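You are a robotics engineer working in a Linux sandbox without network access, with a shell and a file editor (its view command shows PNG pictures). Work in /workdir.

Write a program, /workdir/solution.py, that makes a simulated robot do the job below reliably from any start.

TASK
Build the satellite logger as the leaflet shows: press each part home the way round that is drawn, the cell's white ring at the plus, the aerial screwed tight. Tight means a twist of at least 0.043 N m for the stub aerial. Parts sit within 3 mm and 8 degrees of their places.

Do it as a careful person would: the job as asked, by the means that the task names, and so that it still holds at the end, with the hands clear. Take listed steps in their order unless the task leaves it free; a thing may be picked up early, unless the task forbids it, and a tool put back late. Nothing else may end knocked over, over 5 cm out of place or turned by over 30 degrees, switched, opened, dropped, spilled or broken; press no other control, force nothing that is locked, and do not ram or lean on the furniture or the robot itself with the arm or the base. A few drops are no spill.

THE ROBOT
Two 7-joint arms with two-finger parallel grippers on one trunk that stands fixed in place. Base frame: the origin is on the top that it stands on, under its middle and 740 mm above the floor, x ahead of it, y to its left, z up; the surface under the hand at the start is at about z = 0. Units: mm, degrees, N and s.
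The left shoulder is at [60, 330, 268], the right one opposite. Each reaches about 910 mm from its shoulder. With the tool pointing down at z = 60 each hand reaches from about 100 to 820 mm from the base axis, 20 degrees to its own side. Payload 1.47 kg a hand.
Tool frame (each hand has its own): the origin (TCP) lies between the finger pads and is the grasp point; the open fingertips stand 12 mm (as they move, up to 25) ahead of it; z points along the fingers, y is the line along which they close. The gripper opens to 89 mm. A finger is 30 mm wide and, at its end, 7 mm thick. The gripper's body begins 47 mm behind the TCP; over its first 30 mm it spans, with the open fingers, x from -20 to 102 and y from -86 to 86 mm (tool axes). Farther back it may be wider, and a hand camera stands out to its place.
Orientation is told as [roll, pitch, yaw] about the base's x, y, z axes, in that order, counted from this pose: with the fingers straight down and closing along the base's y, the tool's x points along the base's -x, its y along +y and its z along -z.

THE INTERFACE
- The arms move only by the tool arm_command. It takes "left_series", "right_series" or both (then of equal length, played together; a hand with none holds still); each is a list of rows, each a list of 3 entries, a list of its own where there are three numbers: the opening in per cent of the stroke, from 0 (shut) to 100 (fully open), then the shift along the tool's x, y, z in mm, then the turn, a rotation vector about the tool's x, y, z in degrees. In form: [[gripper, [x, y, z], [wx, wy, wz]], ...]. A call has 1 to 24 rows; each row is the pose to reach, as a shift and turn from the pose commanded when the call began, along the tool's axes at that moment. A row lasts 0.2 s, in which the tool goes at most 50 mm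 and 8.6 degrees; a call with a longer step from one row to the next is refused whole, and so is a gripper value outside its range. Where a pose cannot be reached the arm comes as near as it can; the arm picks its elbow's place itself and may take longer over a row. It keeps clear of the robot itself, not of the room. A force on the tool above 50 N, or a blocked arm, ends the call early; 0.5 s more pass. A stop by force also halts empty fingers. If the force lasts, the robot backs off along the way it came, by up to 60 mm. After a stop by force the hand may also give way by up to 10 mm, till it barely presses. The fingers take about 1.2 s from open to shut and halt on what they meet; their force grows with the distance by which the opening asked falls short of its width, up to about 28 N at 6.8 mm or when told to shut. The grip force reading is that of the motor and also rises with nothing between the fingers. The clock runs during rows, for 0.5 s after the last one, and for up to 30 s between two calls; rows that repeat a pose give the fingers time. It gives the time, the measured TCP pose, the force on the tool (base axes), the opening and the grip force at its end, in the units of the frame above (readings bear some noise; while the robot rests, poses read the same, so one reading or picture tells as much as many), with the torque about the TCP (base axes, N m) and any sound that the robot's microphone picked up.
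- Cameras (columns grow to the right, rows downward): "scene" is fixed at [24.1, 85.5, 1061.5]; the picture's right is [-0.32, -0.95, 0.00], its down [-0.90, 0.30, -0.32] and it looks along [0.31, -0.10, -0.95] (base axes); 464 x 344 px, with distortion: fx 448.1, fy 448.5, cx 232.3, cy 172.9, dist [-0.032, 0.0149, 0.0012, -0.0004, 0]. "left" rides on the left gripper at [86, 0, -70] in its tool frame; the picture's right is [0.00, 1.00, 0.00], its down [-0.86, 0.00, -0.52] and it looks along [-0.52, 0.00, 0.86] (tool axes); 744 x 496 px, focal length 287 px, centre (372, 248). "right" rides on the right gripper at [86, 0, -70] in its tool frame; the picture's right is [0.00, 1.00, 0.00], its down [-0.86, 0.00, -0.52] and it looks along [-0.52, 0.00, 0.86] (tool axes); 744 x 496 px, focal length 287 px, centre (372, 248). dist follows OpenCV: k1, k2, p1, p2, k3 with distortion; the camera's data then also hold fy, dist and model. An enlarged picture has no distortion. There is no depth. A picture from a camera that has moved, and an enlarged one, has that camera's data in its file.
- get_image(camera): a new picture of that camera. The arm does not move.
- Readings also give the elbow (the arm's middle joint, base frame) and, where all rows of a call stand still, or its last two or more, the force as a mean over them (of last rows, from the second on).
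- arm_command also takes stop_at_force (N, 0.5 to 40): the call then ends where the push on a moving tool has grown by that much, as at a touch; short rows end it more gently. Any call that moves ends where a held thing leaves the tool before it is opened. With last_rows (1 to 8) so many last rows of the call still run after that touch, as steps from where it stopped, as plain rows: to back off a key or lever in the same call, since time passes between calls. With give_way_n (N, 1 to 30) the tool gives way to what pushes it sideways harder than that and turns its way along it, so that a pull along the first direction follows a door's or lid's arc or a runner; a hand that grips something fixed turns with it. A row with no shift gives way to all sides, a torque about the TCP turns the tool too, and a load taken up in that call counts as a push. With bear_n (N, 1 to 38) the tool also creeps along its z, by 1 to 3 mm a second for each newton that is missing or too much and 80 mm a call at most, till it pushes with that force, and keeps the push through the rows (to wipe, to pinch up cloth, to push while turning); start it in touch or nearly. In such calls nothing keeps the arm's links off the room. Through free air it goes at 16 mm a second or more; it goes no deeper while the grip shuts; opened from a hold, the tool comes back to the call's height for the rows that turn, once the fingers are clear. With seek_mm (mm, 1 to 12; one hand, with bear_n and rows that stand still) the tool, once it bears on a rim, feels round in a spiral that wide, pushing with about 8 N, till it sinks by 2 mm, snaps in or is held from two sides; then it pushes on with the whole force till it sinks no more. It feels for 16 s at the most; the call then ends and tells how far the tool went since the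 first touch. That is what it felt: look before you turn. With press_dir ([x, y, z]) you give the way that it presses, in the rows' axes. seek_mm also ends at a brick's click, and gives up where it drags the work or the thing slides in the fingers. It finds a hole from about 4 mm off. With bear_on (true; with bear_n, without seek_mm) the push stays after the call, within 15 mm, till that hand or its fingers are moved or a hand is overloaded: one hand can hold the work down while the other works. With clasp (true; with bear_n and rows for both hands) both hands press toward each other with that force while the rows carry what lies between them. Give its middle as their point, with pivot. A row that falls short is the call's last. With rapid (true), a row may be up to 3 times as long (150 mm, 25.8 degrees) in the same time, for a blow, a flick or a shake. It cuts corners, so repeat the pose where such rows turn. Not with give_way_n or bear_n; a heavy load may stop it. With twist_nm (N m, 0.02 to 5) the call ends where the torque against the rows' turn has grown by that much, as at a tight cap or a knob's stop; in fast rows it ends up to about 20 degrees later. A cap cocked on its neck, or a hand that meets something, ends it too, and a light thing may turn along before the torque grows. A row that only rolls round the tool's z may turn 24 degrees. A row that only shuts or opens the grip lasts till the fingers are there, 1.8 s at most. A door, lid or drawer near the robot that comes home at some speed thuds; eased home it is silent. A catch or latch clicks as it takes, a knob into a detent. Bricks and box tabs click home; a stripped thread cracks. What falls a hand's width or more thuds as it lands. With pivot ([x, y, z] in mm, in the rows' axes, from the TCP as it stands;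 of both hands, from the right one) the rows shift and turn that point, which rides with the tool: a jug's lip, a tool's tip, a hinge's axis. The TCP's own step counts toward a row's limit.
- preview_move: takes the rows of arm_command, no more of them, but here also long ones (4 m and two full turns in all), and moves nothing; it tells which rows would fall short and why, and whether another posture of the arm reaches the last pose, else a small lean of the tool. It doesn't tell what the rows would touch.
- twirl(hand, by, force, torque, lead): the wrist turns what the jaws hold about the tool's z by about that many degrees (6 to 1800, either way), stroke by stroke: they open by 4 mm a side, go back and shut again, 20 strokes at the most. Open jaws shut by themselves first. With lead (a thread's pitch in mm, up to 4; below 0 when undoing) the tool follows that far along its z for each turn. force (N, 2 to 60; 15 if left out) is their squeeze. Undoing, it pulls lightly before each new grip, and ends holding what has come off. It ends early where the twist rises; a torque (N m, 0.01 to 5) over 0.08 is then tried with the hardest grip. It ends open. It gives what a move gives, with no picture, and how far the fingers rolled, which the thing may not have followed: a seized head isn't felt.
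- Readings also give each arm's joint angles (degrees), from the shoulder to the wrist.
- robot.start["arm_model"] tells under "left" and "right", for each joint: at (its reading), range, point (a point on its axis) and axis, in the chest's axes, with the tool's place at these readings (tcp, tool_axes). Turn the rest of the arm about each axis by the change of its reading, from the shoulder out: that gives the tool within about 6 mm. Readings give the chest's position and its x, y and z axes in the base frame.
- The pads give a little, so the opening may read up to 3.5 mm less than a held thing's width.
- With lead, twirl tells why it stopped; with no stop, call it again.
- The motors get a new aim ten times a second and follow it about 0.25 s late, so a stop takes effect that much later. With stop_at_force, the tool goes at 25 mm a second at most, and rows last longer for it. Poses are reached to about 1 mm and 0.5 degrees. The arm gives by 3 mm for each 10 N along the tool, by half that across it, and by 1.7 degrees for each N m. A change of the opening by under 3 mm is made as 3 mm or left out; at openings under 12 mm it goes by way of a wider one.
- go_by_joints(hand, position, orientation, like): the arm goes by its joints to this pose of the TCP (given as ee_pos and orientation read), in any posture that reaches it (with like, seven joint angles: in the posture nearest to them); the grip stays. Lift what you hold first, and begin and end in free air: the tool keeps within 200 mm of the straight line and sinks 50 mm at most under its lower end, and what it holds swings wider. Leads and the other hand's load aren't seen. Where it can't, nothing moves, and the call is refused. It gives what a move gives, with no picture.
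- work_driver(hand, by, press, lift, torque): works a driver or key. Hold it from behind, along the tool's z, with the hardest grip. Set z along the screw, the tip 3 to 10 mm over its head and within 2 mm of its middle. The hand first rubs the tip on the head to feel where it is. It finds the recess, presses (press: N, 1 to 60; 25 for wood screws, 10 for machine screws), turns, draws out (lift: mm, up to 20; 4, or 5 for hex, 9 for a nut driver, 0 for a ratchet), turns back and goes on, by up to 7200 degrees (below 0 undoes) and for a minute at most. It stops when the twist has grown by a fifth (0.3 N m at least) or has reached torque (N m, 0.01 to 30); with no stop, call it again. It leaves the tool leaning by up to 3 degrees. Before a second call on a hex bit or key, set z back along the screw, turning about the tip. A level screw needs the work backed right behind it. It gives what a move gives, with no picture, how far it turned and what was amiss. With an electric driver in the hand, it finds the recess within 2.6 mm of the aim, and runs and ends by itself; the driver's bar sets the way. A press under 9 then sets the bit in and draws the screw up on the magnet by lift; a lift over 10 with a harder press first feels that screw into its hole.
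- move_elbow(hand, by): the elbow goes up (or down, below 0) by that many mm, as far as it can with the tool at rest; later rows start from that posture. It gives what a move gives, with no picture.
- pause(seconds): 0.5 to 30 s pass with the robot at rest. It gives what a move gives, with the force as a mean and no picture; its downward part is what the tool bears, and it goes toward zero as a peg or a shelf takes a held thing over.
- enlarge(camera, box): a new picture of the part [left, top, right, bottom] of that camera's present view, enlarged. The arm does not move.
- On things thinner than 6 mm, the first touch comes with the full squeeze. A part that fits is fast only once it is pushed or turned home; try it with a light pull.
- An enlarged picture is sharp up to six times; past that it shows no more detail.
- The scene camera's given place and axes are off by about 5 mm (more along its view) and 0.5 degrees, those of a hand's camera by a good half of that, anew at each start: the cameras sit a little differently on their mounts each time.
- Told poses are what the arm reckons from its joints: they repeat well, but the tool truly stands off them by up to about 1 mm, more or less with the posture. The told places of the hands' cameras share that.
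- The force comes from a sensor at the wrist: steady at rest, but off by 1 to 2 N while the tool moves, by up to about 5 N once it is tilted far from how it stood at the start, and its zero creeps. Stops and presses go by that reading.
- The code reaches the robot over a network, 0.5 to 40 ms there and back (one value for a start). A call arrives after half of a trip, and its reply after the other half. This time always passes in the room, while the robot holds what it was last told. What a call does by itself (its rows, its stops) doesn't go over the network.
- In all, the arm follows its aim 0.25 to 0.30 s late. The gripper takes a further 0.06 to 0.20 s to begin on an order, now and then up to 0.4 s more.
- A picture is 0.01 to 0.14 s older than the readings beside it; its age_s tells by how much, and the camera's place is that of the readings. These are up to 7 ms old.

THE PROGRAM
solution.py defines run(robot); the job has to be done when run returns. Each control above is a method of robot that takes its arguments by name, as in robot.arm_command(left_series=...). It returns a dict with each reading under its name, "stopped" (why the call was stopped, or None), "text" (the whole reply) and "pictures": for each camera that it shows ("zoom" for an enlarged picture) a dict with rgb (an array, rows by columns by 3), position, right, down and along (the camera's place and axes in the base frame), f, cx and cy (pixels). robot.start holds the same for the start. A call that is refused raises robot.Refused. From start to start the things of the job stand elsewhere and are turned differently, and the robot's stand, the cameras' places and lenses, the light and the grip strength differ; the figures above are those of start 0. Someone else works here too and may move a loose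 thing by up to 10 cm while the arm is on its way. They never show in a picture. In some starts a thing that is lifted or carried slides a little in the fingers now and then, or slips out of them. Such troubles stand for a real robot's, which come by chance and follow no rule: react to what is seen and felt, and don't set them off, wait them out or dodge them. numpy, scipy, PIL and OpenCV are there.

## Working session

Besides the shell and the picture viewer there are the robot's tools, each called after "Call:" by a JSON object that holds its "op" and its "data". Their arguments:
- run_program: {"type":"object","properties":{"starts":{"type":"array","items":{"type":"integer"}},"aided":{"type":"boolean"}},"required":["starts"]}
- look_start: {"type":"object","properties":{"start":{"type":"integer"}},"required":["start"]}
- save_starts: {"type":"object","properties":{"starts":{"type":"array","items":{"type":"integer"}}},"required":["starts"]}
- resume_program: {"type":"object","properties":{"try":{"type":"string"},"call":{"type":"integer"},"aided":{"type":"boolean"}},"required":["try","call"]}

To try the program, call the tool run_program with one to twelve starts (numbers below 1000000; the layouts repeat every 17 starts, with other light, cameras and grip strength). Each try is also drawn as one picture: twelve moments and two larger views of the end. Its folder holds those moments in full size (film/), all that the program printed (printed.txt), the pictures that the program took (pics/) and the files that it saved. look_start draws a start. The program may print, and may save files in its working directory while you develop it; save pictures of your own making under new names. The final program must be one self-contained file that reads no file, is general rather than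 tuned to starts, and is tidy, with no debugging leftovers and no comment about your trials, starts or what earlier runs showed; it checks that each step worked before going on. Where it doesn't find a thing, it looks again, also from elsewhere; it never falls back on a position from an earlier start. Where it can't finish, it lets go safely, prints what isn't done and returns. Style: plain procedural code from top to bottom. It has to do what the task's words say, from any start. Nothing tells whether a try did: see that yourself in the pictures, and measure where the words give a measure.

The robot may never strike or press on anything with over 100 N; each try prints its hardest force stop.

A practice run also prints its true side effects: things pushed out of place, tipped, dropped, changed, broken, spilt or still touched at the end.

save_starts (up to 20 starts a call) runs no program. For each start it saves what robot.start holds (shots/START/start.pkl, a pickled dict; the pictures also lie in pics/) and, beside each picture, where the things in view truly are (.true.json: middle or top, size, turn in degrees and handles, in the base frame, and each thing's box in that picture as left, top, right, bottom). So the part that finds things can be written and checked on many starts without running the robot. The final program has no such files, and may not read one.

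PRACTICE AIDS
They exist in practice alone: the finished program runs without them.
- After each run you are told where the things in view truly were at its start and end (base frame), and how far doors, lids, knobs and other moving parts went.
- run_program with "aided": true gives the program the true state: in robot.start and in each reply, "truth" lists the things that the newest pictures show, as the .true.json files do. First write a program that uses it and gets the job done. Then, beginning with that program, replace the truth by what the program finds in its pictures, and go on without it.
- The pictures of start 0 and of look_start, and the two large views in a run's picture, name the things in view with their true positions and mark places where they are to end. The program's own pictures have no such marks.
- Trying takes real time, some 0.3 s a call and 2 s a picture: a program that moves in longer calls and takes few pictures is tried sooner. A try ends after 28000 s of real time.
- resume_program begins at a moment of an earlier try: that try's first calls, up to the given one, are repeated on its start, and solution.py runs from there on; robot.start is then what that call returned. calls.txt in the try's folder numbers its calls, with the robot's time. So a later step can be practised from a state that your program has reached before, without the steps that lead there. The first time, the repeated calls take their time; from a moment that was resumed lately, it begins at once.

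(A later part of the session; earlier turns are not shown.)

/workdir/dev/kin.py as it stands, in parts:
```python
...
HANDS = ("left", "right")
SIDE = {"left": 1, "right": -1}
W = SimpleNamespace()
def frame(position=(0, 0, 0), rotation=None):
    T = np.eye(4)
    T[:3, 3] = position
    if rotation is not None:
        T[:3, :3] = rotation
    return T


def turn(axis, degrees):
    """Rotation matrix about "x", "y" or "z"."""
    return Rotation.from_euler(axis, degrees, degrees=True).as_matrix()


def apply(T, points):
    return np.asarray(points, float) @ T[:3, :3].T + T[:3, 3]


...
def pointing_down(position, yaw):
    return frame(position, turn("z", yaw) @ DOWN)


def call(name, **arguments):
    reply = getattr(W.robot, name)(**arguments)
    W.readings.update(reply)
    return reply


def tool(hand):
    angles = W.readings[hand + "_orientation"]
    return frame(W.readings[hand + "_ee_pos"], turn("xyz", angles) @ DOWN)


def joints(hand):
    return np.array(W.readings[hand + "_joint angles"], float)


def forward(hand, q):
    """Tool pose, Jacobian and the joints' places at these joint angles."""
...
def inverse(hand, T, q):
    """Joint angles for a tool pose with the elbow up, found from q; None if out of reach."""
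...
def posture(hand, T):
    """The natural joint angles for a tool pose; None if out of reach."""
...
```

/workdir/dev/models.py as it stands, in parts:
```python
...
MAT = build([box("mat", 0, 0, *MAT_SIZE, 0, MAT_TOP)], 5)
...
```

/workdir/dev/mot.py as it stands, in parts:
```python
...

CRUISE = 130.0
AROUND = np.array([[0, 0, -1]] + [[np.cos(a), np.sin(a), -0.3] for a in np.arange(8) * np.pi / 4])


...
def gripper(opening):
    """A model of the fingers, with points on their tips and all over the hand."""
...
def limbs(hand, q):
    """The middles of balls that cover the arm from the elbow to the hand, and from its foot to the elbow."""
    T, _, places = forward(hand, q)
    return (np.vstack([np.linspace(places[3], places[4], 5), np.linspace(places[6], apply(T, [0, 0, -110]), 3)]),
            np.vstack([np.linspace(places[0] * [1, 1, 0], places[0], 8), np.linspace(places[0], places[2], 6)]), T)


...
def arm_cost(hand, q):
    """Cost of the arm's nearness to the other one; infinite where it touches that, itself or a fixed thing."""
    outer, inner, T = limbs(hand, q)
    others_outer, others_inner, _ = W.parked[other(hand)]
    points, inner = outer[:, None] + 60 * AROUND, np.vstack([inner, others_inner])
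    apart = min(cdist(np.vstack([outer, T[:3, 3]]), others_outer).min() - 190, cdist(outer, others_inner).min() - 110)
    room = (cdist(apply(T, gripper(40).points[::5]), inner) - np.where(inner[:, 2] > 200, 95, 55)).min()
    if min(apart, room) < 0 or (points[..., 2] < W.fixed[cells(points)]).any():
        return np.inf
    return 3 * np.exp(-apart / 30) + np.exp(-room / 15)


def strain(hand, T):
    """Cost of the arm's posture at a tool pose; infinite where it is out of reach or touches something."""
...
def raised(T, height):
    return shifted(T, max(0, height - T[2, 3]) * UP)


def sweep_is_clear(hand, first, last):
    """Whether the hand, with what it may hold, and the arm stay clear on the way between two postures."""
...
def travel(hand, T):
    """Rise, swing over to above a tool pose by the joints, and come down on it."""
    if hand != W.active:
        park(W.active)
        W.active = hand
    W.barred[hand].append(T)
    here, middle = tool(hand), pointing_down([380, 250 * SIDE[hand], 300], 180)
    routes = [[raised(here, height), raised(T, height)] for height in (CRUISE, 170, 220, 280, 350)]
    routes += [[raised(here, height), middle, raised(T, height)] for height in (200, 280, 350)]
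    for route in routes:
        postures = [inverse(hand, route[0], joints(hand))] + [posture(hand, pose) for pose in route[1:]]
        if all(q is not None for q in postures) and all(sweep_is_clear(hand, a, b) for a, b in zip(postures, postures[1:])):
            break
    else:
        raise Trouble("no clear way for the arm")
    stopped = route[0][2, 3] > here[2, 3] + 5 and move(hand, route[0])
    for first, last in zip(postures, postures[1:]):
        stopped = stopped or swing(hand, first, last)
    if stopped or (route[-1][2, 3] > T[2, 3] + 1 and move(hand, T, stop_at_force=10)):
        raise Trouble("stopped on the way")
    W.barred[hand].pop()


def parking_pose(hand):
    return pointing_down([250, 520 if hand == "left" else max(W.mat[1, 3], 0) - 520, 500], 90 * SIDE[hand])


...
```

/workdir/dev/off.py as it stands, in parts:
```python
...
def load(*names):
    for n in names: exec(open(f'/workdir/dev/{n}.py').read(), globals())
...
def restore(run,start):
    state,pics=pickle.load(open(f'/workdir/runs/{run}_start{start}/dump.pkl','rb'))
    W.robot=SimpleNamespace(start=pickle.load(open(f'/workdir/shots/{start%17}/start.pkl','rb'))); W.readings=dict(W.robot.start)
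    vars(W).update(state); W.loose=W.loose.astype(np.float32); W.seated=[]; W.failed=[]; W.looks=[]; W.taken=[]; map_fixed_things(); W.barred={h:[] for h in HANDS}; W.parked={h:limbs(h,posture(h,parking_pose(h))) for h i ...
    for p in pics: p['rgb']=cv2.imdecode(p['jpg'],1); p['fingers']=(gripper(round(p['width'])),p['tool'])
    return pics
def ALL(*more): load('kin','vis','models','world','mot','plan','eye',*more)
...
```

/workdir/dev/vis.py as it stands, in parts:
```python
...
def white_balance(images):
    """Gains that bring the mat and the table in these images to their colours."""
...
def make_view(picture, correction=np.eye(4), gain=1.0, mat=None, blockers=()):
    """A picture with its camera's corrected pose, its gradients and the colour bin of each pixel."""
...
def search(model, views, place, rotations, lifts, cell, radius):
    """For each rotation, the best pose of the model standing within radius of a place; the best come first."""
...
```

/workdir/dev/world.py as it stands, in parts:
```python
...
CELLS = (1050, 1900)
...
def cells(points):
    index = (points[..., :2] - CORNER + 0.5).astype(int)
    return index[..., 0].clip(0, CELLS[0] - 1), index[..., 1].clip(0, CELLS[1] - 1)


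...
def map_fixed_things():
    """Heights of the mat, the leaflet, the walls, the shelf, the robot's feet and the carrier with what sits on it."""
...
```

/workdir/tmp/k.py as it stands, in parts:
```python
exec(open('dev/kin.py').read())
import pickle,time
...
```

View /workdir/start0/pics/000_scene.png

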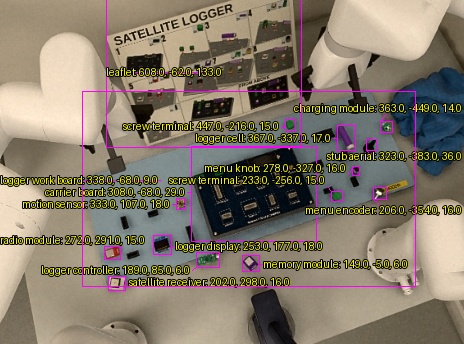

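```bash
cd /workdir && cat tmp/r6.py; cat dev/t13.py; cat > tmp/q1.py <<'E'
exec(open('dev/off.py').read()); ALL('find')
for s in range(17):
    W.robot=SimpleNamespace(start=pickle.load(open(f'/workdir/shots/{s}/start.pkl','rb'))); W.readings=dict(W.robot.start)
    p=W.robot.start['pictures']['scene']
    view = make_view(p, gain=white_balance([p["rgb"]]))
    W.mat=search(MAT, [view], np.array([330.0, 0, 0]), [turn("z", yaw) for yaw in range(-16, 17, 2)], (0,), 5, 260)[0][1]
    W.carrier=None; W.seated=[]; W.barred={h:[] for h in HANDS}
    W.leaflet, W.loose = W.mat @ frame([160, 0, 0]), np.zeros(CELLS, np.float32)
    map_fixed_things()
    W.parked = {hand: limbs(hand, posture(hand, parking_pose(hand))) for hand in HANDS}
    print(s, W.mat[:2,3], np.degrees(np.arctan2(W.mat[1,0],W.mat[0,0])), [ (arm_cost(h,joints(h)), arm_cost(h,posture(h,parking_pose(h)))) for h in HANDS], W.readings['right_elbow'], W.readings['left_ee_pos'], W.readings['right_ee_pos'], joints('right'))
E
python3 tmp/q1.py
```

```text
exec(open('dev/off.py').read()); ALL('find')
pics=restore('026',18)
D=pickle.load(open('runs/029_start18/coll.pkl','rb'))+pickle.load(open('runs/029_start19/coll.pkl','rb'))
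print('blocked')
for h,q,q0,q1,qo,res in D:
    if res.startswith('stopped'):
        print(h,np.round(q),np.round(q1),np.round(forward(h,q)[2][3]),np.round(forward(h,q1)[2][3]),res[20:80])
ok=[(h,forward(h,q1)[2][3],np.abs(q1-q).max()) for h,q,q0,q1,qo,res in D if res=='ok']
for hh in HANDS: print(hh,np.round(sorted([e[0] for h,e,d in ok if h==hh])[:15]))
print('far from like',sum(d>10 for h,e,d in ok),len(ok))
rows=[]
for h,q,q0,q1,qo,res in D:
    if res.startswith('stopped'): continue
    outer,inner,T=limbs(h,q); oo,oi,_=limbs(other(h),qo); pts=apply(T,gripper(89).points)
    lo=lambda a:a[a[:,2]<=200]; hi=lambda a:a[a[:,2]>200]
    f=[cdist(pts,lo(inner)).min(),cdist(pts,hi(inner)).min(),cdist(pts,lo(oi)).min(),cdist(pts,hi(oi)).min(),np.hypot(*pts[:,:2].T).min(),np.hypot(*outer[:,:2].T).min(),cdist(outer,oi).min(),cdist(outer,oo).min(),cdist(outer[5:],inner).min()]
    lab=2 if res!='ok' else int(np.abs(q1-q).max()>10)
    rows.append((lab,h,f,T[:3,3],q))
print('ownlo ownhi othlo othhi pole_hand pole_arm arm-inner arm-outer wrist-own')
for lab,h,f,p,q in sorted(rows,key=lambda r:-r[0]):
    if lab: print(lab,h[0],np.round(f).astype(int),np.round(p).astype(int),np.round(q).astype(int),round(arm_cost(h,q),1))
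F=np.array([r[2] for r in rows if r[0]==0]); print(np.round(np.percentile(F,[0,2,5,10],axis=0)))
pickle.dump(rows,open('tmp/coll_rows.pkl','wb'))

def run(robot):
    W.robot, W.readings, W.active = robot, dict(robot.start), "left"
    W.opening, W.correction = {hand: 88.8 for hand in HANDS}, {hand: np.eye(4) for hand in HANDS}
    W.carrier, W.seated, W.calibrated, W.surveys, W.barred = None, [], [], 0, {hand: [] for hand in HANDS}
    W.mat = find_mat()
    W.leaflet, W.loose = W.mat @ frame([160, 0, 0]), np.zeros(CELLS, np.float32)
    map_fixed_things()
    W.parked = {hand: limbs(hand, posture(hand, parking_pose(hand))) for hand in HANDS}
    for h in HANDS:
        W.active = h
        swing(h, joints(h), posture(h, parking_pose(h)))
    seed = int(abs(W.readings['left_elbow'][0] * 1000 + robot.start['left_ee_pos'][0] * 10))
    rng = np.random.default_rng(seed); out = []
    for h in HANDS:
        n = 0; W.active = h
        home = posture(h, pointing_down([330, 0, 250], 180))
        swing(h, joints(h), home)
        while n < 130:
            T = pointing_down([rng.uniform(60, 300), rng.uniform(-400, 400), rng.uniform(95, 300)], rng.uniform(0, 360))
            a = rng.uniform(0, 6.28); T[:3, :3] = Rotation.from_rotvec(np.radians(rng.choice([0, 0, 20, 40])) * np.array([np.cos(a), np.sin(a), 0])).as_matrix() @ T[:3, :3]
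            q = posture(h, T)
            if q is None or abs(q[6]) > 170 or q[3] > 182 or abs(q[5]) < 5 or abs(q[4]) > 100 or abs(q[6] - joints(h)[6]) > 130: continue
            outer, inner, _ = limbs(h, q)
            pts = apply(T, gripper(89).points[::3])
            if pts[:, 2].min() < 60: continue
            near = min(cdist(pts, np.vstack([inner, W.parked[other(h)][1]])).min() - 100, np.hypot(*pts[:, :2].T).min() - 100, np.hypot(*outer[:, :2].T).min() - 150, cdist(outer, np.vstack(W.parked[other(h)][:2])).min() - 170)
            if not -35 < near < 40: continue
            n += 1
            ang = Rotation.from_matrix(T[:3, :3] @ DOWN).as_euler("xyz", degrees=True)
            q0 = joints(h)
            try:
                r = _call("go_by_joints", hand=h, position=list(T[:3, 3]), orientation=list(ang), like=list(q)); res = r['stopped'] or 'ok'
            except robot.Refused as e: res = str(e)
            out.append((h, q, q0, joints(h), joints(other(h)), res))
        swing(h, joints(h), home); swing(h, joints(h), posture(h, parking_pose(h)))
    pickle.dump(out, open('coll.pkl', 'wb'))
    print(len(out), sum(o[-1] == 'ok' for o in out), set(o[-1][:60] for o in out))
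0 [335. -60.] 0.0 [(np.float64(6.36685373050372e-06), np.float64(4.79869389630745e-05)), (np.float64(1.9551872871571758e-05), np.float64(4.7789476899377166e-05))] [54.0, -498.0, 513.9] [424.7, 183.2, 271.8] [395.2, -241.3, 283.7] [  74.9  -40.8  -45.6  130.9  -28.2   81.3 -138.2]
1 [335.  35.] 0.0 [(np.float64(5.63685102058289e-06), np.float64(5.424612339651582e-05)), (np.float64(4.524952907354804e-06), np.float64(5.523152902108869e-05))] [95.1, -389.1, 558.1] [398.2, 235.6, 341.1] [439.9, -142.9, 270.1] [  83.4  -17.1  -51.3  120.5  -14.1   71.  -142. ]
2 [340.  30.] 0.0 [(np.float64(4.644170819482608e-06), np.float64(5.4073653840868474e-05)), (np.float64(1.4392740292805088e-05), np.float64(5.480281446537343e-05))] [201.1, -277.0, 525.1] [459.5, 482.7, 266.6] [540.3, -17.9, 275.0] [  11.2   21.    27.3   84.4   -9.7   76.9 -140.9]
3 [345. -70.] 0.0 [(np.float64(2.1997968321414357e-05), np.float64(4.7667229716724805e-05)), (np.float64(2.788305709385047e-06), np.float64(4.747020223656133e-05))] [77.9, -455.9, 537.0] [369.8, 129.0, 324.8] [418.1, -197.9, 288.8] [  80.2  -31.1  -48.4  124.8  -23.3   78.  -138.7]
4 [345. -65.] 0.0 [(np.float64(2.0453933291412783e-05), np.float64(4.788459614982945e-05)), (np.float64(1.0642051968882203e-06), np.float64(4.7686051942950365e-05))] [104.0, -513.0, 499.0] [367.3, 135.6, 314.6] [435.4, -259.5, 333.6] [  90.5  -44.5  -54.4  116.   -34.7   93.1 -136.4]
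5 [330. -75.] 0.0 [(np.float64(7.93812183782363e-06), np.float64(4.767529182961569e-05)), (np.float64(3.2891413077687163e-06), np.float64(4.748221271726529e-05))] [61.9, -483.0, 522.8] [434.1, 160.8, 260.8] [400.8, -231.7, 337.4] [  77.2  -37.6  -43.5  121.   -24.9   88.4 -139. ]
6 [330.  25.] 0.0 [(np.float64(6.7663447749911504e-06), np.float64(5.335810128209015e-05)), (np.float64(9.681002249924813e-05), np.float64(5.388717079806704e-05))] [57.1, -331.1, 565.9] [401.1, 231.5, 315.5] [387.0, -59.8, 315.7] [  38.   -10.7    1.4  114.     0.3   76.8 -140.6]
7 [ 340. -185.] 0.0 [(np.float64(0.00012175300798876248), np.float64(4.817157159638045e-05)), (np.float64(1.0014543836349507e-05), np.float64(4.7973612248391934e-05))] [53.1, -304.0, 563.9] [388.0, 46.8, 306.8] [131.4, -723.8, 317.5] [-77.7 -15.3  -1.8 118.1  -0.5  77.3 100.7]
8 [285.  85.] 0.0 [(np.float64(6.224750403101959e-05), np.float64(4.012067080900114e-05)), (np.float64(0.0008797767262814265), np.float64(4.5733903892668305e-05))] [114.0, -272.0, 555.0] [377.8, 417.4, 338.8] [387.9, 55.1, 330.9] [  42.2    5.3    7.8   93.8   -0.7   81.  -129.9]
9 [335. -75.] 0.0 [(np.float64(1.6013376030086528e-05), np.float64(4.762468501520414e-05)), (np.float64(3.544646724245634e-06), np.float64(4.743322902460394e-05))] [100.9, -525.8, 488.1] [357.4, 158.7, 353.9] [425.4, -255.0, 289.1] [  89.3  -47.5  -55.7  124.4  -37.5   87.8 -133.9]
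10 [345. -30.] 0.0 [(np.float64(2.2786191580016054e-05), np.float64(4.836163074494602e-05)), (np.float64(1.879807245288674e-05), np.float64(4.8162389567961e-05))] [17.0, -463.1, 530.9] [369.1, 130.9, 303.3] [340.1, -194.3, 351.8] [  62.7  -36.9  -25.2  125.4  -14.8   88.8 -137.6]
11 [350. -65.] 0.0 [(np.float64(9.353677132281986e-06), np.float64(4.819213046608574e-05)), (np.float64(3.7208180920343e-05), np.float64(4.7994951981435456e-05))] [4.0, -476.9, 520.0] [438.9, 147.6, 278.5] [328.2, -213.9, 353.4] [  61.2  -41.   -24.5  127.4  -15.8   90.9 -138. ]
12 [335.  75.] 0.0 [(np.float64(1.651167141638909e-05), np.float64(4.436403154805384e-05)), (np.float64(4.3523089667772613e-05), np.float64(4.8629002617679414e-05))] [119.1, -291.0, 557.0] [416.9, 328.8, 268.2] [460.8, -42.0, 257.7] [  26.8    3.5    9.1  108.    -0.6   68.5 -143.9]
13 [285. -25.] 0.0 [(np.float64(5.547926604200621e-06), np.float64(4.737321501266196e-05)), (np.float64(3.148268467116734e-06), np.float64(4.717668389136248e-05))] [70.1, -453.8, 537.8] [435.2, 157.5, 293.3] [415.6, -203.4, 291.2] [  76.8  -30.7  -46.1  125.2  -22.1   78.1 -140.2]
14 [ 330. -175.] 0.0 [(np.float64(0.0009741705619372217), np.float64(4.81187987044789e-05)), (np.float64(2.934855946071279e-05), np.float64(4.792190390274003e-05))] [65.0, -270.1, 560.1] [386.2, -63.7, 289.4] [413.2, -515.8, 336.7] [-66.4 -18.9  32.4 114.9  10.1  81.3 143. ]
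15 [340.  30.] 0.0 [(np.float64(1.715042523253161e-05), np.float64(5.4190599409375875e-05)), (np.float64(1.6518358097472966e-05), np.float64(5.4925355686968506e-05))] [34.0, -419.1, 551.1] [352.5, 170.1, 330.0] [362.8, -147.2, 328.1] [  60.9  -27.1  -23.3  124.   -10.5   81.3 -138.5]
16 [345.  20.] 2.0 [(np.float64(0.00011694181672123169), np.float64(5.330405641648366e-05)), (np.float64(0.00010174997921894558), np.float64(5.364091013503939e-05))] [62.0, -324.9, 566.0] [451.7, 355.1, 272.3] [388.2, -52.3, 358.6] [  36.6   -9.2    3.3  105.4    0.5   83.8 -140.2]
```

Call:
{"op": "save_starts", "data": {"starts": [17,18,19]}}

```text
shots/17: start.pkl, pics/000_scene.true.json, pics/000_right.true.json, pics/000_left.true.json
shots/18: start.pkl, pics/000_scene.true.json, pics/000_right.true.json, pics/000_left.true.json
shots/19: start.pkl, pics/000_scene.true.json, pics/000_right.true.json, pics/000_left.true.json
```

```bash
cd /workdir && python3 tmp/r6.py 2>&1 | cut -c1-200
```

```text
blocked
right [ 83. -90.  -0. 168. -12.  87. -32.] [ 78. -69.   2. 156.  -7.  74. -46.] [  26. -621.  318.] [   6. -579.  422.] : the arm was blocked (forearm on something outside); the co
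right [ 85. -81.   0. 163. -15.  84. -71.] [  66.  -68.    1.  168.  -19.   68. -109.] [  36. -611.  365.] [ -45. -560.  426.] : the arm was blocked (forearm on something outside); the co
right [  75.  -75.   -0.  161.    0.   94. -153.] [  56.  -71.    2.  162.    1.   88. -144.] [ -11. -591.  393.] [ -86. -544.  415.] : the arm was blocked (forearm on something outside); the co
right [ 74. -76.  -0. 157.   0.  99. 138.] [ 72. -69.   4. 157.  -6.  94. 140.] [ -13. -591.  391.] [ -20. -571.  423.] : the arm was blocked (forearm on something outside); the co
right [ 86. -82.  -0. 155.   0. 107. 168.] [ 78. -70.   3. 150.   2.  98. 158.] [  41. -613.  360.] [   3. -580.  419.] : the arm was blocked (forearm on something outside); the co
right [ -5. -69.  -0. 173.   0.  76.  39.] [ 77. -67.   4. 149.   3.  96. 157.] [-194. -308.  422.] [  -0. -572.  431.] : the arm was blocked (forearm on something outside); the co
right [141. -68.  -0. 163. -36. 103.  35.] [ 59. -71.   1. 164. -13.  92. -22.] [ 257. -488.  425.] [ -76. -551.  413.] : the arm was blocked (forearm on something outside); the co
right [ 51. -85.   0. 179. -11.  69. -29.] [ 52. -75.   1. 170. -11.  71. -27.] [-120. -554.  346.] [-105. -544.  394.] : the arm was blocked (forearm on something outside); the co
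right [ 88. -71.   0. 168. -19.  89.   5.] [ 85. -65.   2. 166. -18.  86.   3.] [  52. -589.  414.] [  38. -572.  440.] : the arm was blocked (upper arm on something outside); the 
right [ 65. -86.  -0. 177.   0.  89. -17.] [ 61. -69.   5. 160.   0.  91. -36.] [ -61. -592.  340.] [ -68. -549.  424.] : the arm was blocked (forearm on something outside); the co
left [-234. -222. -221. -220. -214. -212. -207. -193. -187. -182. -177. -171. -166. -165. -155.]
right [-218. -215. -209. -209. -195. -193. -186. -177. -177. -177. -173. -170. -164. -163. -157.]
far from like 3 464
ownlo ownhi othlo othhi pole_hand pole_arm arm-inner arm-outer wrist-own
2 l [108  72 641 570 315 198 409 452 150] [121 389 281] [-44 -86   0 157   0 109 170] inf
2 l [467 424  94  78 198 129 181 253 501] [ 171 -193  207] [ 78  13   0 104   0  63  31] 1.0
2 l [441 427  98  74 166 134 184 270 503] [ 183 -195  181] [ 77  16   0 105   0  59 -74] inf
2 l [ 98 101 567 565 284 283 484 521 174] [257 258 146] [ -23  -61    0  180   42   73 -105] 0.4
2 l [404 355 123 106 139 178 211 303 451] [ 125 -130  233] [  69   23    0   88   24  100 -142] 0.2
2 l [422 380 172 113 113 134 219 259 484] [ 171 -149  283] [  77    3    0  105    0   73 -154] 0.5
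2 l [130  73 621 562 303 158 380 412 170] [182 317 290] [-56 -60   0 153  25 118 120] inf
2 l [516 450  75  86 257 117 144 262 515] [ 279 -260  164] [ 81  29   0  95 -49  57 -35] inf
2 l [521 432 132  92 256 148 189 249 495] [ 225 -264  222] [  74   30    0   78    0   73 -116] inf
2 r [447 370 153 129 201 123 177 218 469] [275 145 210] [ 80  29   0  84 -31  93 154] 1.6
2 r [507 427 143  78 225 150 194 238 493] [216 245 250] [ 75  24   0  81   0  75 -82] inf
2 r [545 331  98  84 283 116 142 222 411] [250 211 181] [ 81  57   0  41 -25 113  30] inf
2 r [112  73 645 573 334 314 547 585 178] [ 178 -351  289] [-10 -77   0 154   0 102  53] inf
2 r [431 414  81  72 115 117 167 245 493] [140 179 191] [  81   10    0  110    0   59 -137] inf
2 r [544 421 138  85 267 144 189 231 487] [225 284 236] [  75   34    0   68    0   78 -120] inf
2 r [568 419  69  93 278 125 147 260 479] [233 261 115] [ 79  48   0  64 -14  82  -3] inf
2 r [487 432 149 110 231 156 209 260 500] [228 227 230] [  73   22    0   88    0   70 -113] 0.8
2 r [426 408  85  71 122 117 178 268 488] [142 167 162] [ 81  10   0 116   0  54 -37] inf
2 r [612 442 113  69 306 163 173 295 507] [176 398 221] [  72   43    0   66   43   59 -169] inf
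2 r [476 445 133 101 191 129 196 263 505] [189 260 293] [ 78   1   0 122  16  18 -54] 0.7
2 r [117  68 503 477 221 298 556 585 140] [ 235 -240  246] [  69 -117    0  181  -32   91   53] inf
2 r [512 433  82  71 246 142 172 250 505] [202 238 193] [76 24  0 91  0 65 38] inf
2 r [466 418 175  93 177 142 206 244 494] [195 193 279] [ 76  12   0  94   0  74 -56] inf
2 r [547 345  75  71 259 142 154 283 436] [195 280 127] [ 75  63   0  36   5 101 123] inf
2 r [425 412 119  71 138 125 174 245 495] [155 182 205] [ 79  11   0 108   0  62 -76] inf
2 l [457 447 154 134 220 134 199 306 506] [ 292 -200  162] [ 77  18   0 113 -55  47 147] 0.2
2 l [489 404 128 133 247 120 155 276 482] [ 294 -197  122] [ 79  43   0  77 -34  84 -97] 0.8
2 l [424 424  93 105 139 148 172 315 494] [  88 -217  177] [ 75  13   0 116  52  53 110] 0.9
2 l [413 400 153 127 114 120 195 259 478] [ 137 -183  257] [ 80  -5   0 124   6  41 114] 0.5
2 l [443 413 169 134 199 194 256 336 485] [ 173 -192  275] [ 65   0   0 118  47  55   0] 0.1
2 l [443 405 151 100 162 130 191 238 492] [ 163 -181  283] [79  8  0 98  0 74 71] 1.3
2 l [418 400 127  93 138 123 187 246 490] [ 153 -169  241] [ 79   7   0 107   0  67 -97] 1.1
2 l [498 437 136  96 230 143 177 248 500] [ 203 -245  218] [76 24  0 86  0 69 80] 1.4
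2 l [544 474 106  76 258 137 157 265 523] [ 206 -315  208] [ 77  24   0  95   3  41 116] inf
2 l [550 450  99  95 280 125 152 281 503] [ 257 -287  101] [ 79  45   0  74 -22  66 100] 1.7
2 l [498 428  89  84 236 143 165 261 505] [ 205 -253  181] [ 76  28   0  88   0  65 156] inf
2 l [112  81 452 400 148 264 515 546 189] [106 201 246] [ 33 -43   0 153  19 106 -92] inf
2 r [476 412 130  97 206 136 179 234 501] [193 224 232] [ 77  19   0  92   0  69 158] 1.8
2 r [426 392 148 103 165 133 186 244 496] [169 180 229] [ 78  10   0 105   0  65 168] 1.3
2 r [418 389 173 113 134 122 212 247 470] [148 127 278] [ 79  -2   0 111   0  71  33] 0.6
2 r [376 370 141 122  89 127 231 303 450] [152 111 177] [ 78   0   0 126   0  54 -35] 0.3
2 r [461 447  77  68 180 153 186 306 512] [160 269 209] [ 73  14   0 113  53  38 153] inf
2 r [518 406 192 109 239 158 224 235 481] [232 242 297] [ 73  25   0  73   0  82 -96] 1.3
2 r [535 418 156 116 245 152 210 235 485] [234 261 266] [  74   29    0   71    0   80 -128] 1.1
2 r [617 417 111  71 310 135 157 208 489] [155 359 273] [77 39  0 58 18 73 26] inf
2 r [444 414 149  94 173 138 197 243 492] [173 174 271] [ 77   8   0 101   0  72  52] 1.0
1 l [348 349 250 243 179 188 319 391 441] [294 -56 134] [ 66   3   0 132 -28  46 107] 0.0
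1 l [ 74  85 445 443 180 255 521 568 174] [166 193 108] [ 52 -65   0 182   0  63  78] 0.4
1 r [ 78  89 382 385  75 166 462 519 177] [  65 -153  106] [ 88 -63   0 181   0  62 -80] 0.3
[[ 70.  67.  80.  72.  66. 116. 156. 193. 141.]
 [ 81.  73.  98.  90.  69. 124. 182. 243. 163.]
 [ 92.  78. 116. 107.  76. 134. 192. 262. 172.]
 [106.  87. 145. 127.  87. 144. 218. 283. 186.]]
```

```bash
cd /workdir && cat > tmp/q2.py <<'E'
import pickle, numpy as np
rows=pickle.load(open('tmp/coll_rows.pkl','rb'))
F=np.array([r[2] for r in rows]); L=np.array([r[0] for r in rows])>0
for pa,oh,own in ((135,100,85),(140,105,85),(140,112,85),(145,115,90),(150,115,95),(140,115,95)):
    p=(F[:,5]<pa)|(F[:,3]<oh)|(F[:,1]<own)
    print(pa,oh,own,'missed',(L&~p).sum(),'of',L.sum(),'false',(~L&p).sum(),'of',(~L).sum())
E
python3 tmp/q2.py; cat > tmp/q1.py <<'E'
exec(open('dev/off.py').read()); ALL('find')
for s in (17,):
    W.robot=SimpleNamespace(start=pickle.load(open(f'/workdir/shots/{s}/start.pkl','rb'))); W.readings=dict(W.robot.start)
    p=W.robot.start['pictures']['scene']
    view = make_view(p, gain=white_balance([p["rgb"]]))
    W.mat=search(MAT, [view], np.array([330.0, 0, 0]), [turn("z", yaw) for yaw in range(-16, 17, 2)], (0,), 5, 260)[0][1]
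    W.carrier=None; W.seated=[]; W.barred={h:[] for h in HANDS}; W.opening={h:88.8 for h in HANDS}
    W.leaflet, W.loose = W.mat @ frame([160, 0, 0]), np.zeros(CELLS, np.float32)
    map_fixed_things()
    W.parked = {hand: limbs(hand, posture(hand, parking_pose(hand))) for hand in HANDS}
    print(s, W.mat[:2,3], [ (arm_cost(h,joints(h)), arm_cost(h,posture(h,parking_pose(h)))) for h in HANDS], W.readings['right_elbow'], W.readings['left_ee_pos'], W.readings['right_ee_pos'], joints('left'), joints('right'))
    for h in HANDS:
        q0=inverse(h,tool(h),joints(h)); q1=posture(h,parking_pose(h)); print(h,q0,q1)
        if q0 is not None:
            for q in np.linspace(q0,q1,12): print(forward(h,q)[0][:3,3], arm_cost(h,q))
E
python3 tmp/q1.py
```

```text
135 100 85 missed 9 of 49 false 87 of 461
140 105 85 missed 8 of 49 false 100 of 461
140 112 85 missed 5 of 49 false 107 of 461
145 115 90 missed 4 of 49 false 131 of 461
150 115 95 missed 4 of 49 false 151 of 461
140 115 95 missed 4 of 49 false 128 of 461
17 [340. -60.] [(np.float64(1.1051149155827607e-05), np.float64(4.799144639187238e-05)), (np.float64(2.2166059188848184e-06), np.float64(4.7794398415904425e-05))] [88.0, -440.1, 543.1] [441.5, 138.6, 250.0] [426.8, -180.1, 307.9] [  40.    -9.1  -12.5  122.9   -2.1   66.  -151.6] [  83.4  -27.7  -49.5  119.6  -21.1   79.9 -138.7]
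left [  26.66   -8.91   -0.    122.98   -0.     65.92 -153.34] [ -44.97  -29.34   -0.     97.87   -0.    111.46 -134.98]
[441.5 138.6 250. ] 1.3421194320199457e-05
[455.53 185.03 275.09] 7.061051234260711e-06
[462.25 232.56 300.1 ] 4.908012346284463e-06
[461.59 279.96 324.89] 4.161694359131727e-06
[453.67 325.95 349.34] 4.617922469433785e-06
[438.87 369.31 373.31] 5.462671564445604e-06
[417.76 408.89 396.67] 6.884248820572888e-06
[391.1  443.68 419.3 ] 9.237975308216838e-06
[359.84 472.77 441.06] inf
[325.09 495.49 461.84] 1.9407175513474596e-05
[288.05 511.32 481.51] 3.008008569950632e-05
[249.99 519.99 499.97] 4.799144639187238e-05
right [  22.24  -16.19   -0.    120.51   -0.04   75.59 -157.76] [ -45.02  -29.3     0.     97.85    0.    111.46 -135.02]
[ 426.8  -180.1   307.91] 8.904198523523173e-06
[ 434.69 -221.73  327.11] 5.490467509972968e-06
[ 436.86 -263.52  346.15] 4.537793921722318e-06
[ 433.37 -304.6   364.97] 4.450948206784288e-06
[ 424.41 -344.12  383.5 ] 5.31300998727616e-06
[ 410.31 -381.3   401.68] 6.602658020205392e-06
[ 391.53 -415.39  419.44] 8.541192456766478e-06
[ 368.62 -445.73  436.73] 1.1463673495491427e-05
[ 342.24 -471.75  453.49] 1.5857262888195656e-05
[ 313.13 -493.    469.65] 2.2489381495089402e-05
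[ 282.1  -509.15  485.16] 3.2620656480627e-05
[ 249.99 -519.99  499.97] 4.7794398415904425e-05
```

```bash
cd /workdir && ls runs/026_start18 runs/026_start18/film; ls runs | tail -30 | tr '\n' ' '
```

```text
runs/026_start18:
calls.txt
dump.pkl
film
film.png
pics
printed.txt
solution.py

runs/026_start18/film:
00_0s.png
01_28s.png
02_71s.png
03_120s.png
04_170s.png
05_245s.png
06_304s.png
07_417s.png
08_574s.png
09_708s.png
10_831s.png
11_942s.png
010_start10 010_start14 010_start16 010_start2 010_start4 010_start7 011_start0 012_start0 013_start0 014_start0 015_start0 016_start0 017_start0 018_start0 019_start0 020_start0 021_start0 022_start0 023_start17 023_start18 023_start19 024_start18 025_start18 026_start17 026_start18 026_start19 027_start18 028_start18 029_start18 029_start19 
```

View /workdir/runs/026_start18/film.png

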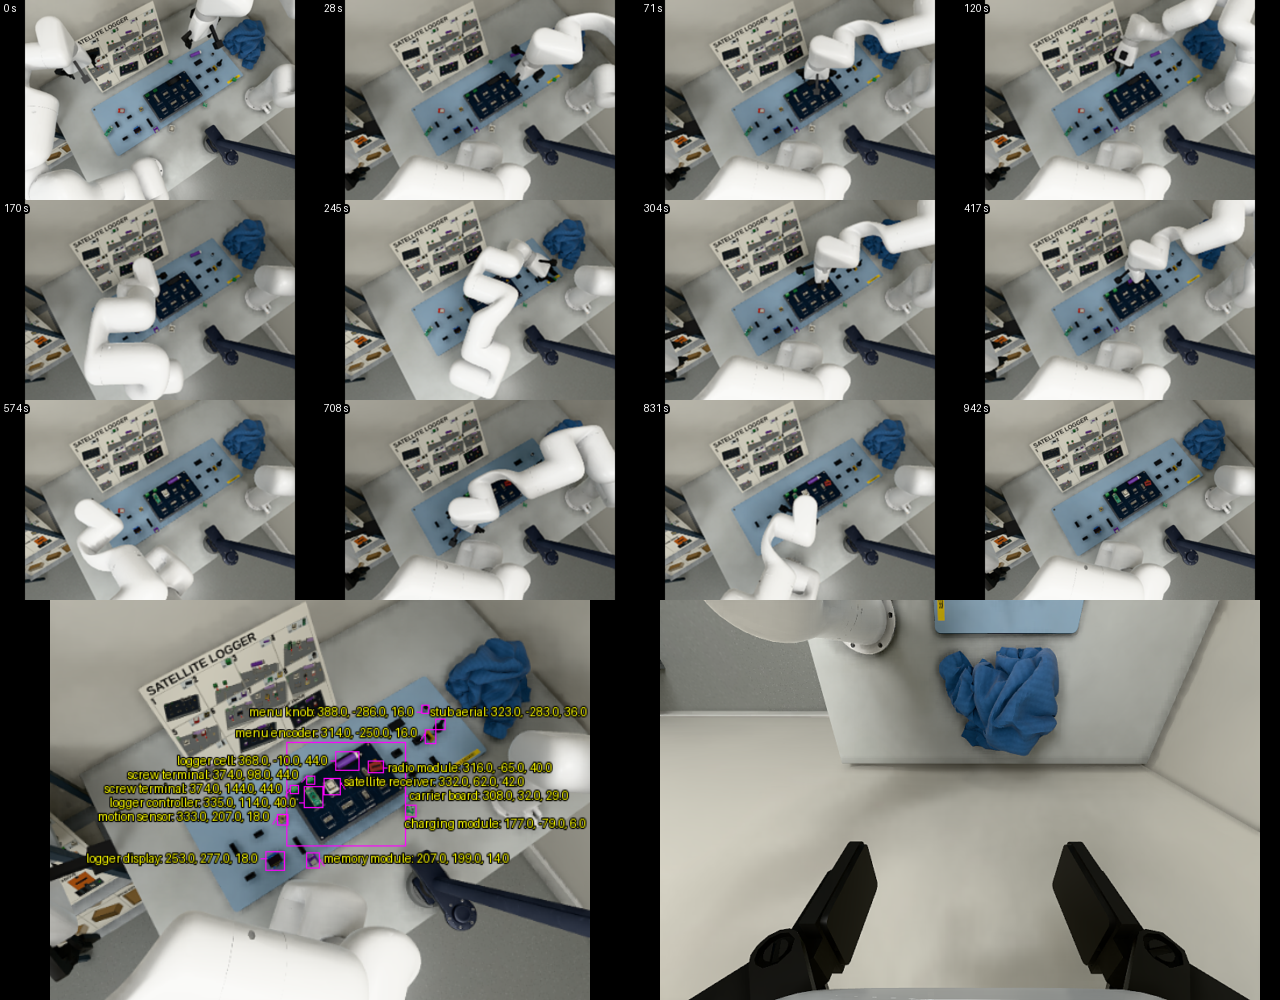

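```bash
cd /workdir && python3 - <<'E'
import re
def sub(path, old, new):
    s=open(path).read(); assert s.count(old)==1,(path,old,s.count(old)); open(path,'w').write(s.replace(old,new))
sub('dev/mot.py','''    points, inner = outer[:, None] + 60 * AROUND, np.vstack([inner, others_inner])
    apart = min(cdist(np.vstack([outer, T[:3, 3]]), others_outer).min() - 190, cdist(outer, others_inner).min() - 110)
    room = (cdist(apply(T, gripper(40).points[::5]), inner) - np.where(inner[:, 2] > 200, 95, 55)).min()
    if min(apart, room) < 0 or (points[..., 2] < W.fixed[cells(points)]).any():
        return np.inf
    return 3 * np.exp(-apart / 30) + np.exp(-room / 15)
''','''    points, inner = outer[:, None] + ARM_RADII[:, None, None] * AROUND, np.vstack([inner, others_inner])
    apart = min(cdist(np.vstack([outer, T[:3, 3]]), others_outer).min() - 190, cdist(outer, others_inner).min() - 110)
    room = (cdist(apply(T, gripper(40).points[::5]), inner) - np.where(inner[:, 2] > 200, 95, 55)).min()
    off_trunk = np.hypot(outer[:, 0], outer[:, 1]).min() - 128
    if min(apart, room, off_trunk) < 0 or (points[..., 2] < W.fixed[cells(points)]).any():
        return np.inf
    return 3 * np.exp(-apart / 30) + 1.5 * np.exp(-room / 15) + 3 * np.exp(-off_trunk / 15)
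''')
sub('dev/mot.py','''CRUISE = 130.0
''','''CRUISE = 130.0
ARM_RADII = np.array([112, 85, 65, 60, 60, 60, 60, 60])
''')
sub('dev/mot.py','''    here, middle = tool(hand), pointing_down([380, 250 * SIDE[hand], 300], 180)
    routes = [[raised(here, height), raised(T, height)] for height in (CRUISE, 170, 220, 280, 350)]
    routes += [[raised(here, height), middle, raised(T, height)] for height in (200, 280, 350)]
''','''    here, middles = tool(hand), [pointing_down([x, y * SIDE[hand], z], 180) for x, y, z in ((380, 250, 300), (290, 300, 420))]
    routes = [[raised(here, height), raised(T, height)] for height in (CRUISE, 170, 220, 280, 350)]
    routes += [[raised(here, height), middle, raised(T, height)] for middle in middles for height in (200, 280, 350)]
''')
sub('dev/kin.py','''    W.readings.update(reply)
''','''    W.readings.update(reply)
    W.snapped |= "snap" in reply["text"]
''')
E
cat > tmp/q1.py <<'E'
exec(open('dev/off.py').read()); ALL('find')
def go(hand,T):
    here, middles = tool(hand), [pointing_down([x, y * SIDE[hand], z], 180) for x, y, z in ((380, 250, 300), (290, 300, 420))]
    routes = [[raised(here, height), raised(T, height)] for height in (CRUISE, 170, 220, 280, 350)]
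    routes += [[raised(here, height), middle, raised(T, height)] for middle in middles for height in (200, 280, 350)]
    for k,route in enumerate(routes):
        postures = [inverse(hand, route[0], joints(hand))] + [posture(hand, pose) for pose in route[1:]]
        if all(q is not None for q in postures) and all(sweep_is_clear(hand, a, b) for a, b in zip(postures, postures[1:])): return k
for s in range(20):
    W.robot=SimpleNamespace(start=pickle.load(open(f'/workdir/shots/{s}/start.pkl','rb'))); W.readings=dict(W.robot.start)
    p=W.robot.start['pictures']['scene']
    view = make_view(p, gain=white_balance([p["rgb"]]))
    W.mat=search(MAT, [view], np.array([330.0, 0, 0]), [turn("z", yaw) for yaw in range(-16, 17, 2)], (0,), 5, 260)[0][1]
    W.carrier=None; W.seated=[]; W.barred={h:[] for h in HANDS}; W.opening={h:88.8 for h in HANDS}
    W.leaflet, W.loose = W.mat @ frame([160, 0, 0]), np.zeros(CELLS, np.float32)
    map_fixed_things()
    W.parked = {hand: limbs(hand, posture(hand, parking_pose(hand))) for hand in HANDS}
    print(s, W.mat[:2,3], [go(h,parking_pose(h)) for h in HANDS], W.readings['left_ee_pos'])
E
python3 tmp/q1.py
```

```text
0 [335. -60.] [8, 0] [424.7, 183.2, 271.8]
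1 [335.  35.] [0, 0] [398.2, 235.6, 341.1]
2 [340.  30.] [5, 0] [459.5, 482.7, 266.6]
3 [345. -70.] [8, 0] [369.8, 129.0, 324.8]
4 [345. -65.] [8, 0] [367.3, 135.6, 314.6]
5 [330. -75.] [8, 0] [434.1, 160.8, 260.8]
6 [330.  25.] [0, 0] [401.1, 231.5, 315.5]
7 [ 340. -185.] [None, 0] [388.0, 46.8, 306.8]
8 [285.  85.] [0, 0] [377.8, 417.4, 338.8]
9 [335. -75.] [8, 0] [357.4, 158.7, 353.9]
10 [345. -30.] [0, 0] [369.1, 130.9, 303.3]
11 [350. -65.] [8, 0] [438.9, 147.6, 278.5]
12 [335.  75.] [0, 0] [416.9, 328.8, 268.2]
13 [285. -25.] [None, 0] [435.2, 157.5, 293.3]
14 [ 330. -175.] [None, 0] [386.2, -63.7, 289.4]
15 [340.  30.] [0, 0] [352.5, 170.1, 330.0]
16 [345.  20.] [5, 0] [451.7, 355.1, 272.3]
17 [340. -60.] [8, 0] [441.5, 138.6, 250.0]
18 [340.  45.] [5, 0] [538.2, 335.6, 264.8]
19 [335.  30.] [0, 0] [367.6, 280.8, 345.4]
```

```bash
cd /workdir && cat >> tmp/q1.py <<'E'
E
sed -i 's/for s in range(20):/for s in (0,2,7,13,14,16,18,8):/; s/    print(s, W.mat\[:2,3\], .*/    print(s, W.mat[:2,3], [(go("left",T), round(strain("left",T),2)) for T in CAND])/' tmp/q1.py && sed -i '1a CAND=[pointing_down(p,y) for p,y in (([250,520,500],90),([200,480,520],90),([200,480,520],135),([190,470,560],135),([230,440,560],135),([230,440,560],90),([250,400,600],135))]' tmp/q1.py && python3 tmp/q1.py; python3 - <<'E'
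exec(open('/workdir/dev/off.py').read()); ALL('find')
restore('026',18)
for p,y in (([250,520,500],90),([200,480,520],90),([200,480,520],135),([190,470,560],135),([230,440,560],135),([250,400,600],135)):
    q=posture('left',pointing_down(p,y)); print(p,y,q, None if q is None else forward('left',q)[2][3])
print(W.robot.start['arm_model']['left']['range'])
E
```

```text
0 [335. -60.] [(8, np.float64(0.0)), (0, np.float64(0.01)), (0, np.float64(0.0)), (0, np.float64(0.0)), (0, np.float64(0.0)), (0, np.float64(0.0)), (0, np.float64(0.0))]
2 [340.  30.] [(5, np.float64(0.0)), (5, np.float64(0.01)), (5, np.float64(0.0)), (5, np.float64(0.0)), (5, np.float64(0.0)), (5, np.float64(0.0)), (0, np.float64(0.0))]
7 [ 340. -185.] [(None, np.float64(0.0)), (8, np.float64(0.01)), (8, np.float64(0.0)), (8, np.float64(0.0)), (8, np.float64(0.0)), (8, np.float64(0.0)), (8, np.float64(0.0))]
13 [285. -25.] [(None, np.float64(0.0)), (0, np.float64(0.01)), (0, np.float64(0.0)), (0, np.float64(0.0)), (0, np.float64(0.0)), (0, np.float64(0.0)), (0, np.float64(0.0))]
14 [ 330. -175.] [(None, np.float64(0.0)), (8, np.float64(0.01)), (8, np.float64(0.0)), (8, np.float64(0.0)), (8, np.float64(0.0)), (8, np.float64(0.0)), (8, np.float64(0.0))]
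16 [345.  20.] [(5, np.float64(0.0)), (0, np.float64(0.01)), (0, np.float64(0.0)), (0, np.float64(0.0)), (0, np.float64(0.0)), (0, np.float64(0.0)), (0, np.float64(0.0))]
18 [340.  45.] [(5, np.float64(0.0)), (5, np.float64(0.01)), (5, np.float64(0.0)), (5, np.float64(0.0)), (5, np.float64(0.0)), (5, np.float64(0.0)), (5, np.float64(0.0))]
8 [285.  85.] [(0, np.float64(0.0)), (0, np.float64(0.01)), (0, np.float64(0.0)), (0, np.float64(0.0)), (0, np.float64(0.0)), (0, np.float64(0.0)), (0, np.float64(0.0))]
[250, 520, 500] 90 [ -45.01  -29.31    0.     97.81    0.01  111.49 -135.01] [ -9.02 260.96 549.17]
[200, 480, 520] 90 [ -46.98  -36.88   -0.     98.16    0.01  118.7  -136.98] [-31.29 232.14 533.86]
[200, 480, 520] 135 [-46.98 -36.87  -0.    98.16   0.01 118.7  -91.98] [-31.29 232.15 533.86]
[190, 470, 560] 135 [-47.13 -33.06   0.    86.91   0.01 126.14 -92.13] [-18.8  245.11 542.18]
[230, 440, 560] 135 [-32.91 -31.43   0.    86.06   0.01 125.36 -77.91] [-30.65 271.32 545.36]
[250, 400, 600] 135 [-20.23 -24.13   0.    71.26   0.01 132.86 -65.23] [ -7.42 305.14 556.83]
[[-175.0, 175.0], [-116.0, 118.0], [-175.0, 175.0], [-3.0, 181.0], [-175.0, 175.0], [-95.0, 178.0], [-175.0, 175.0]]
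```

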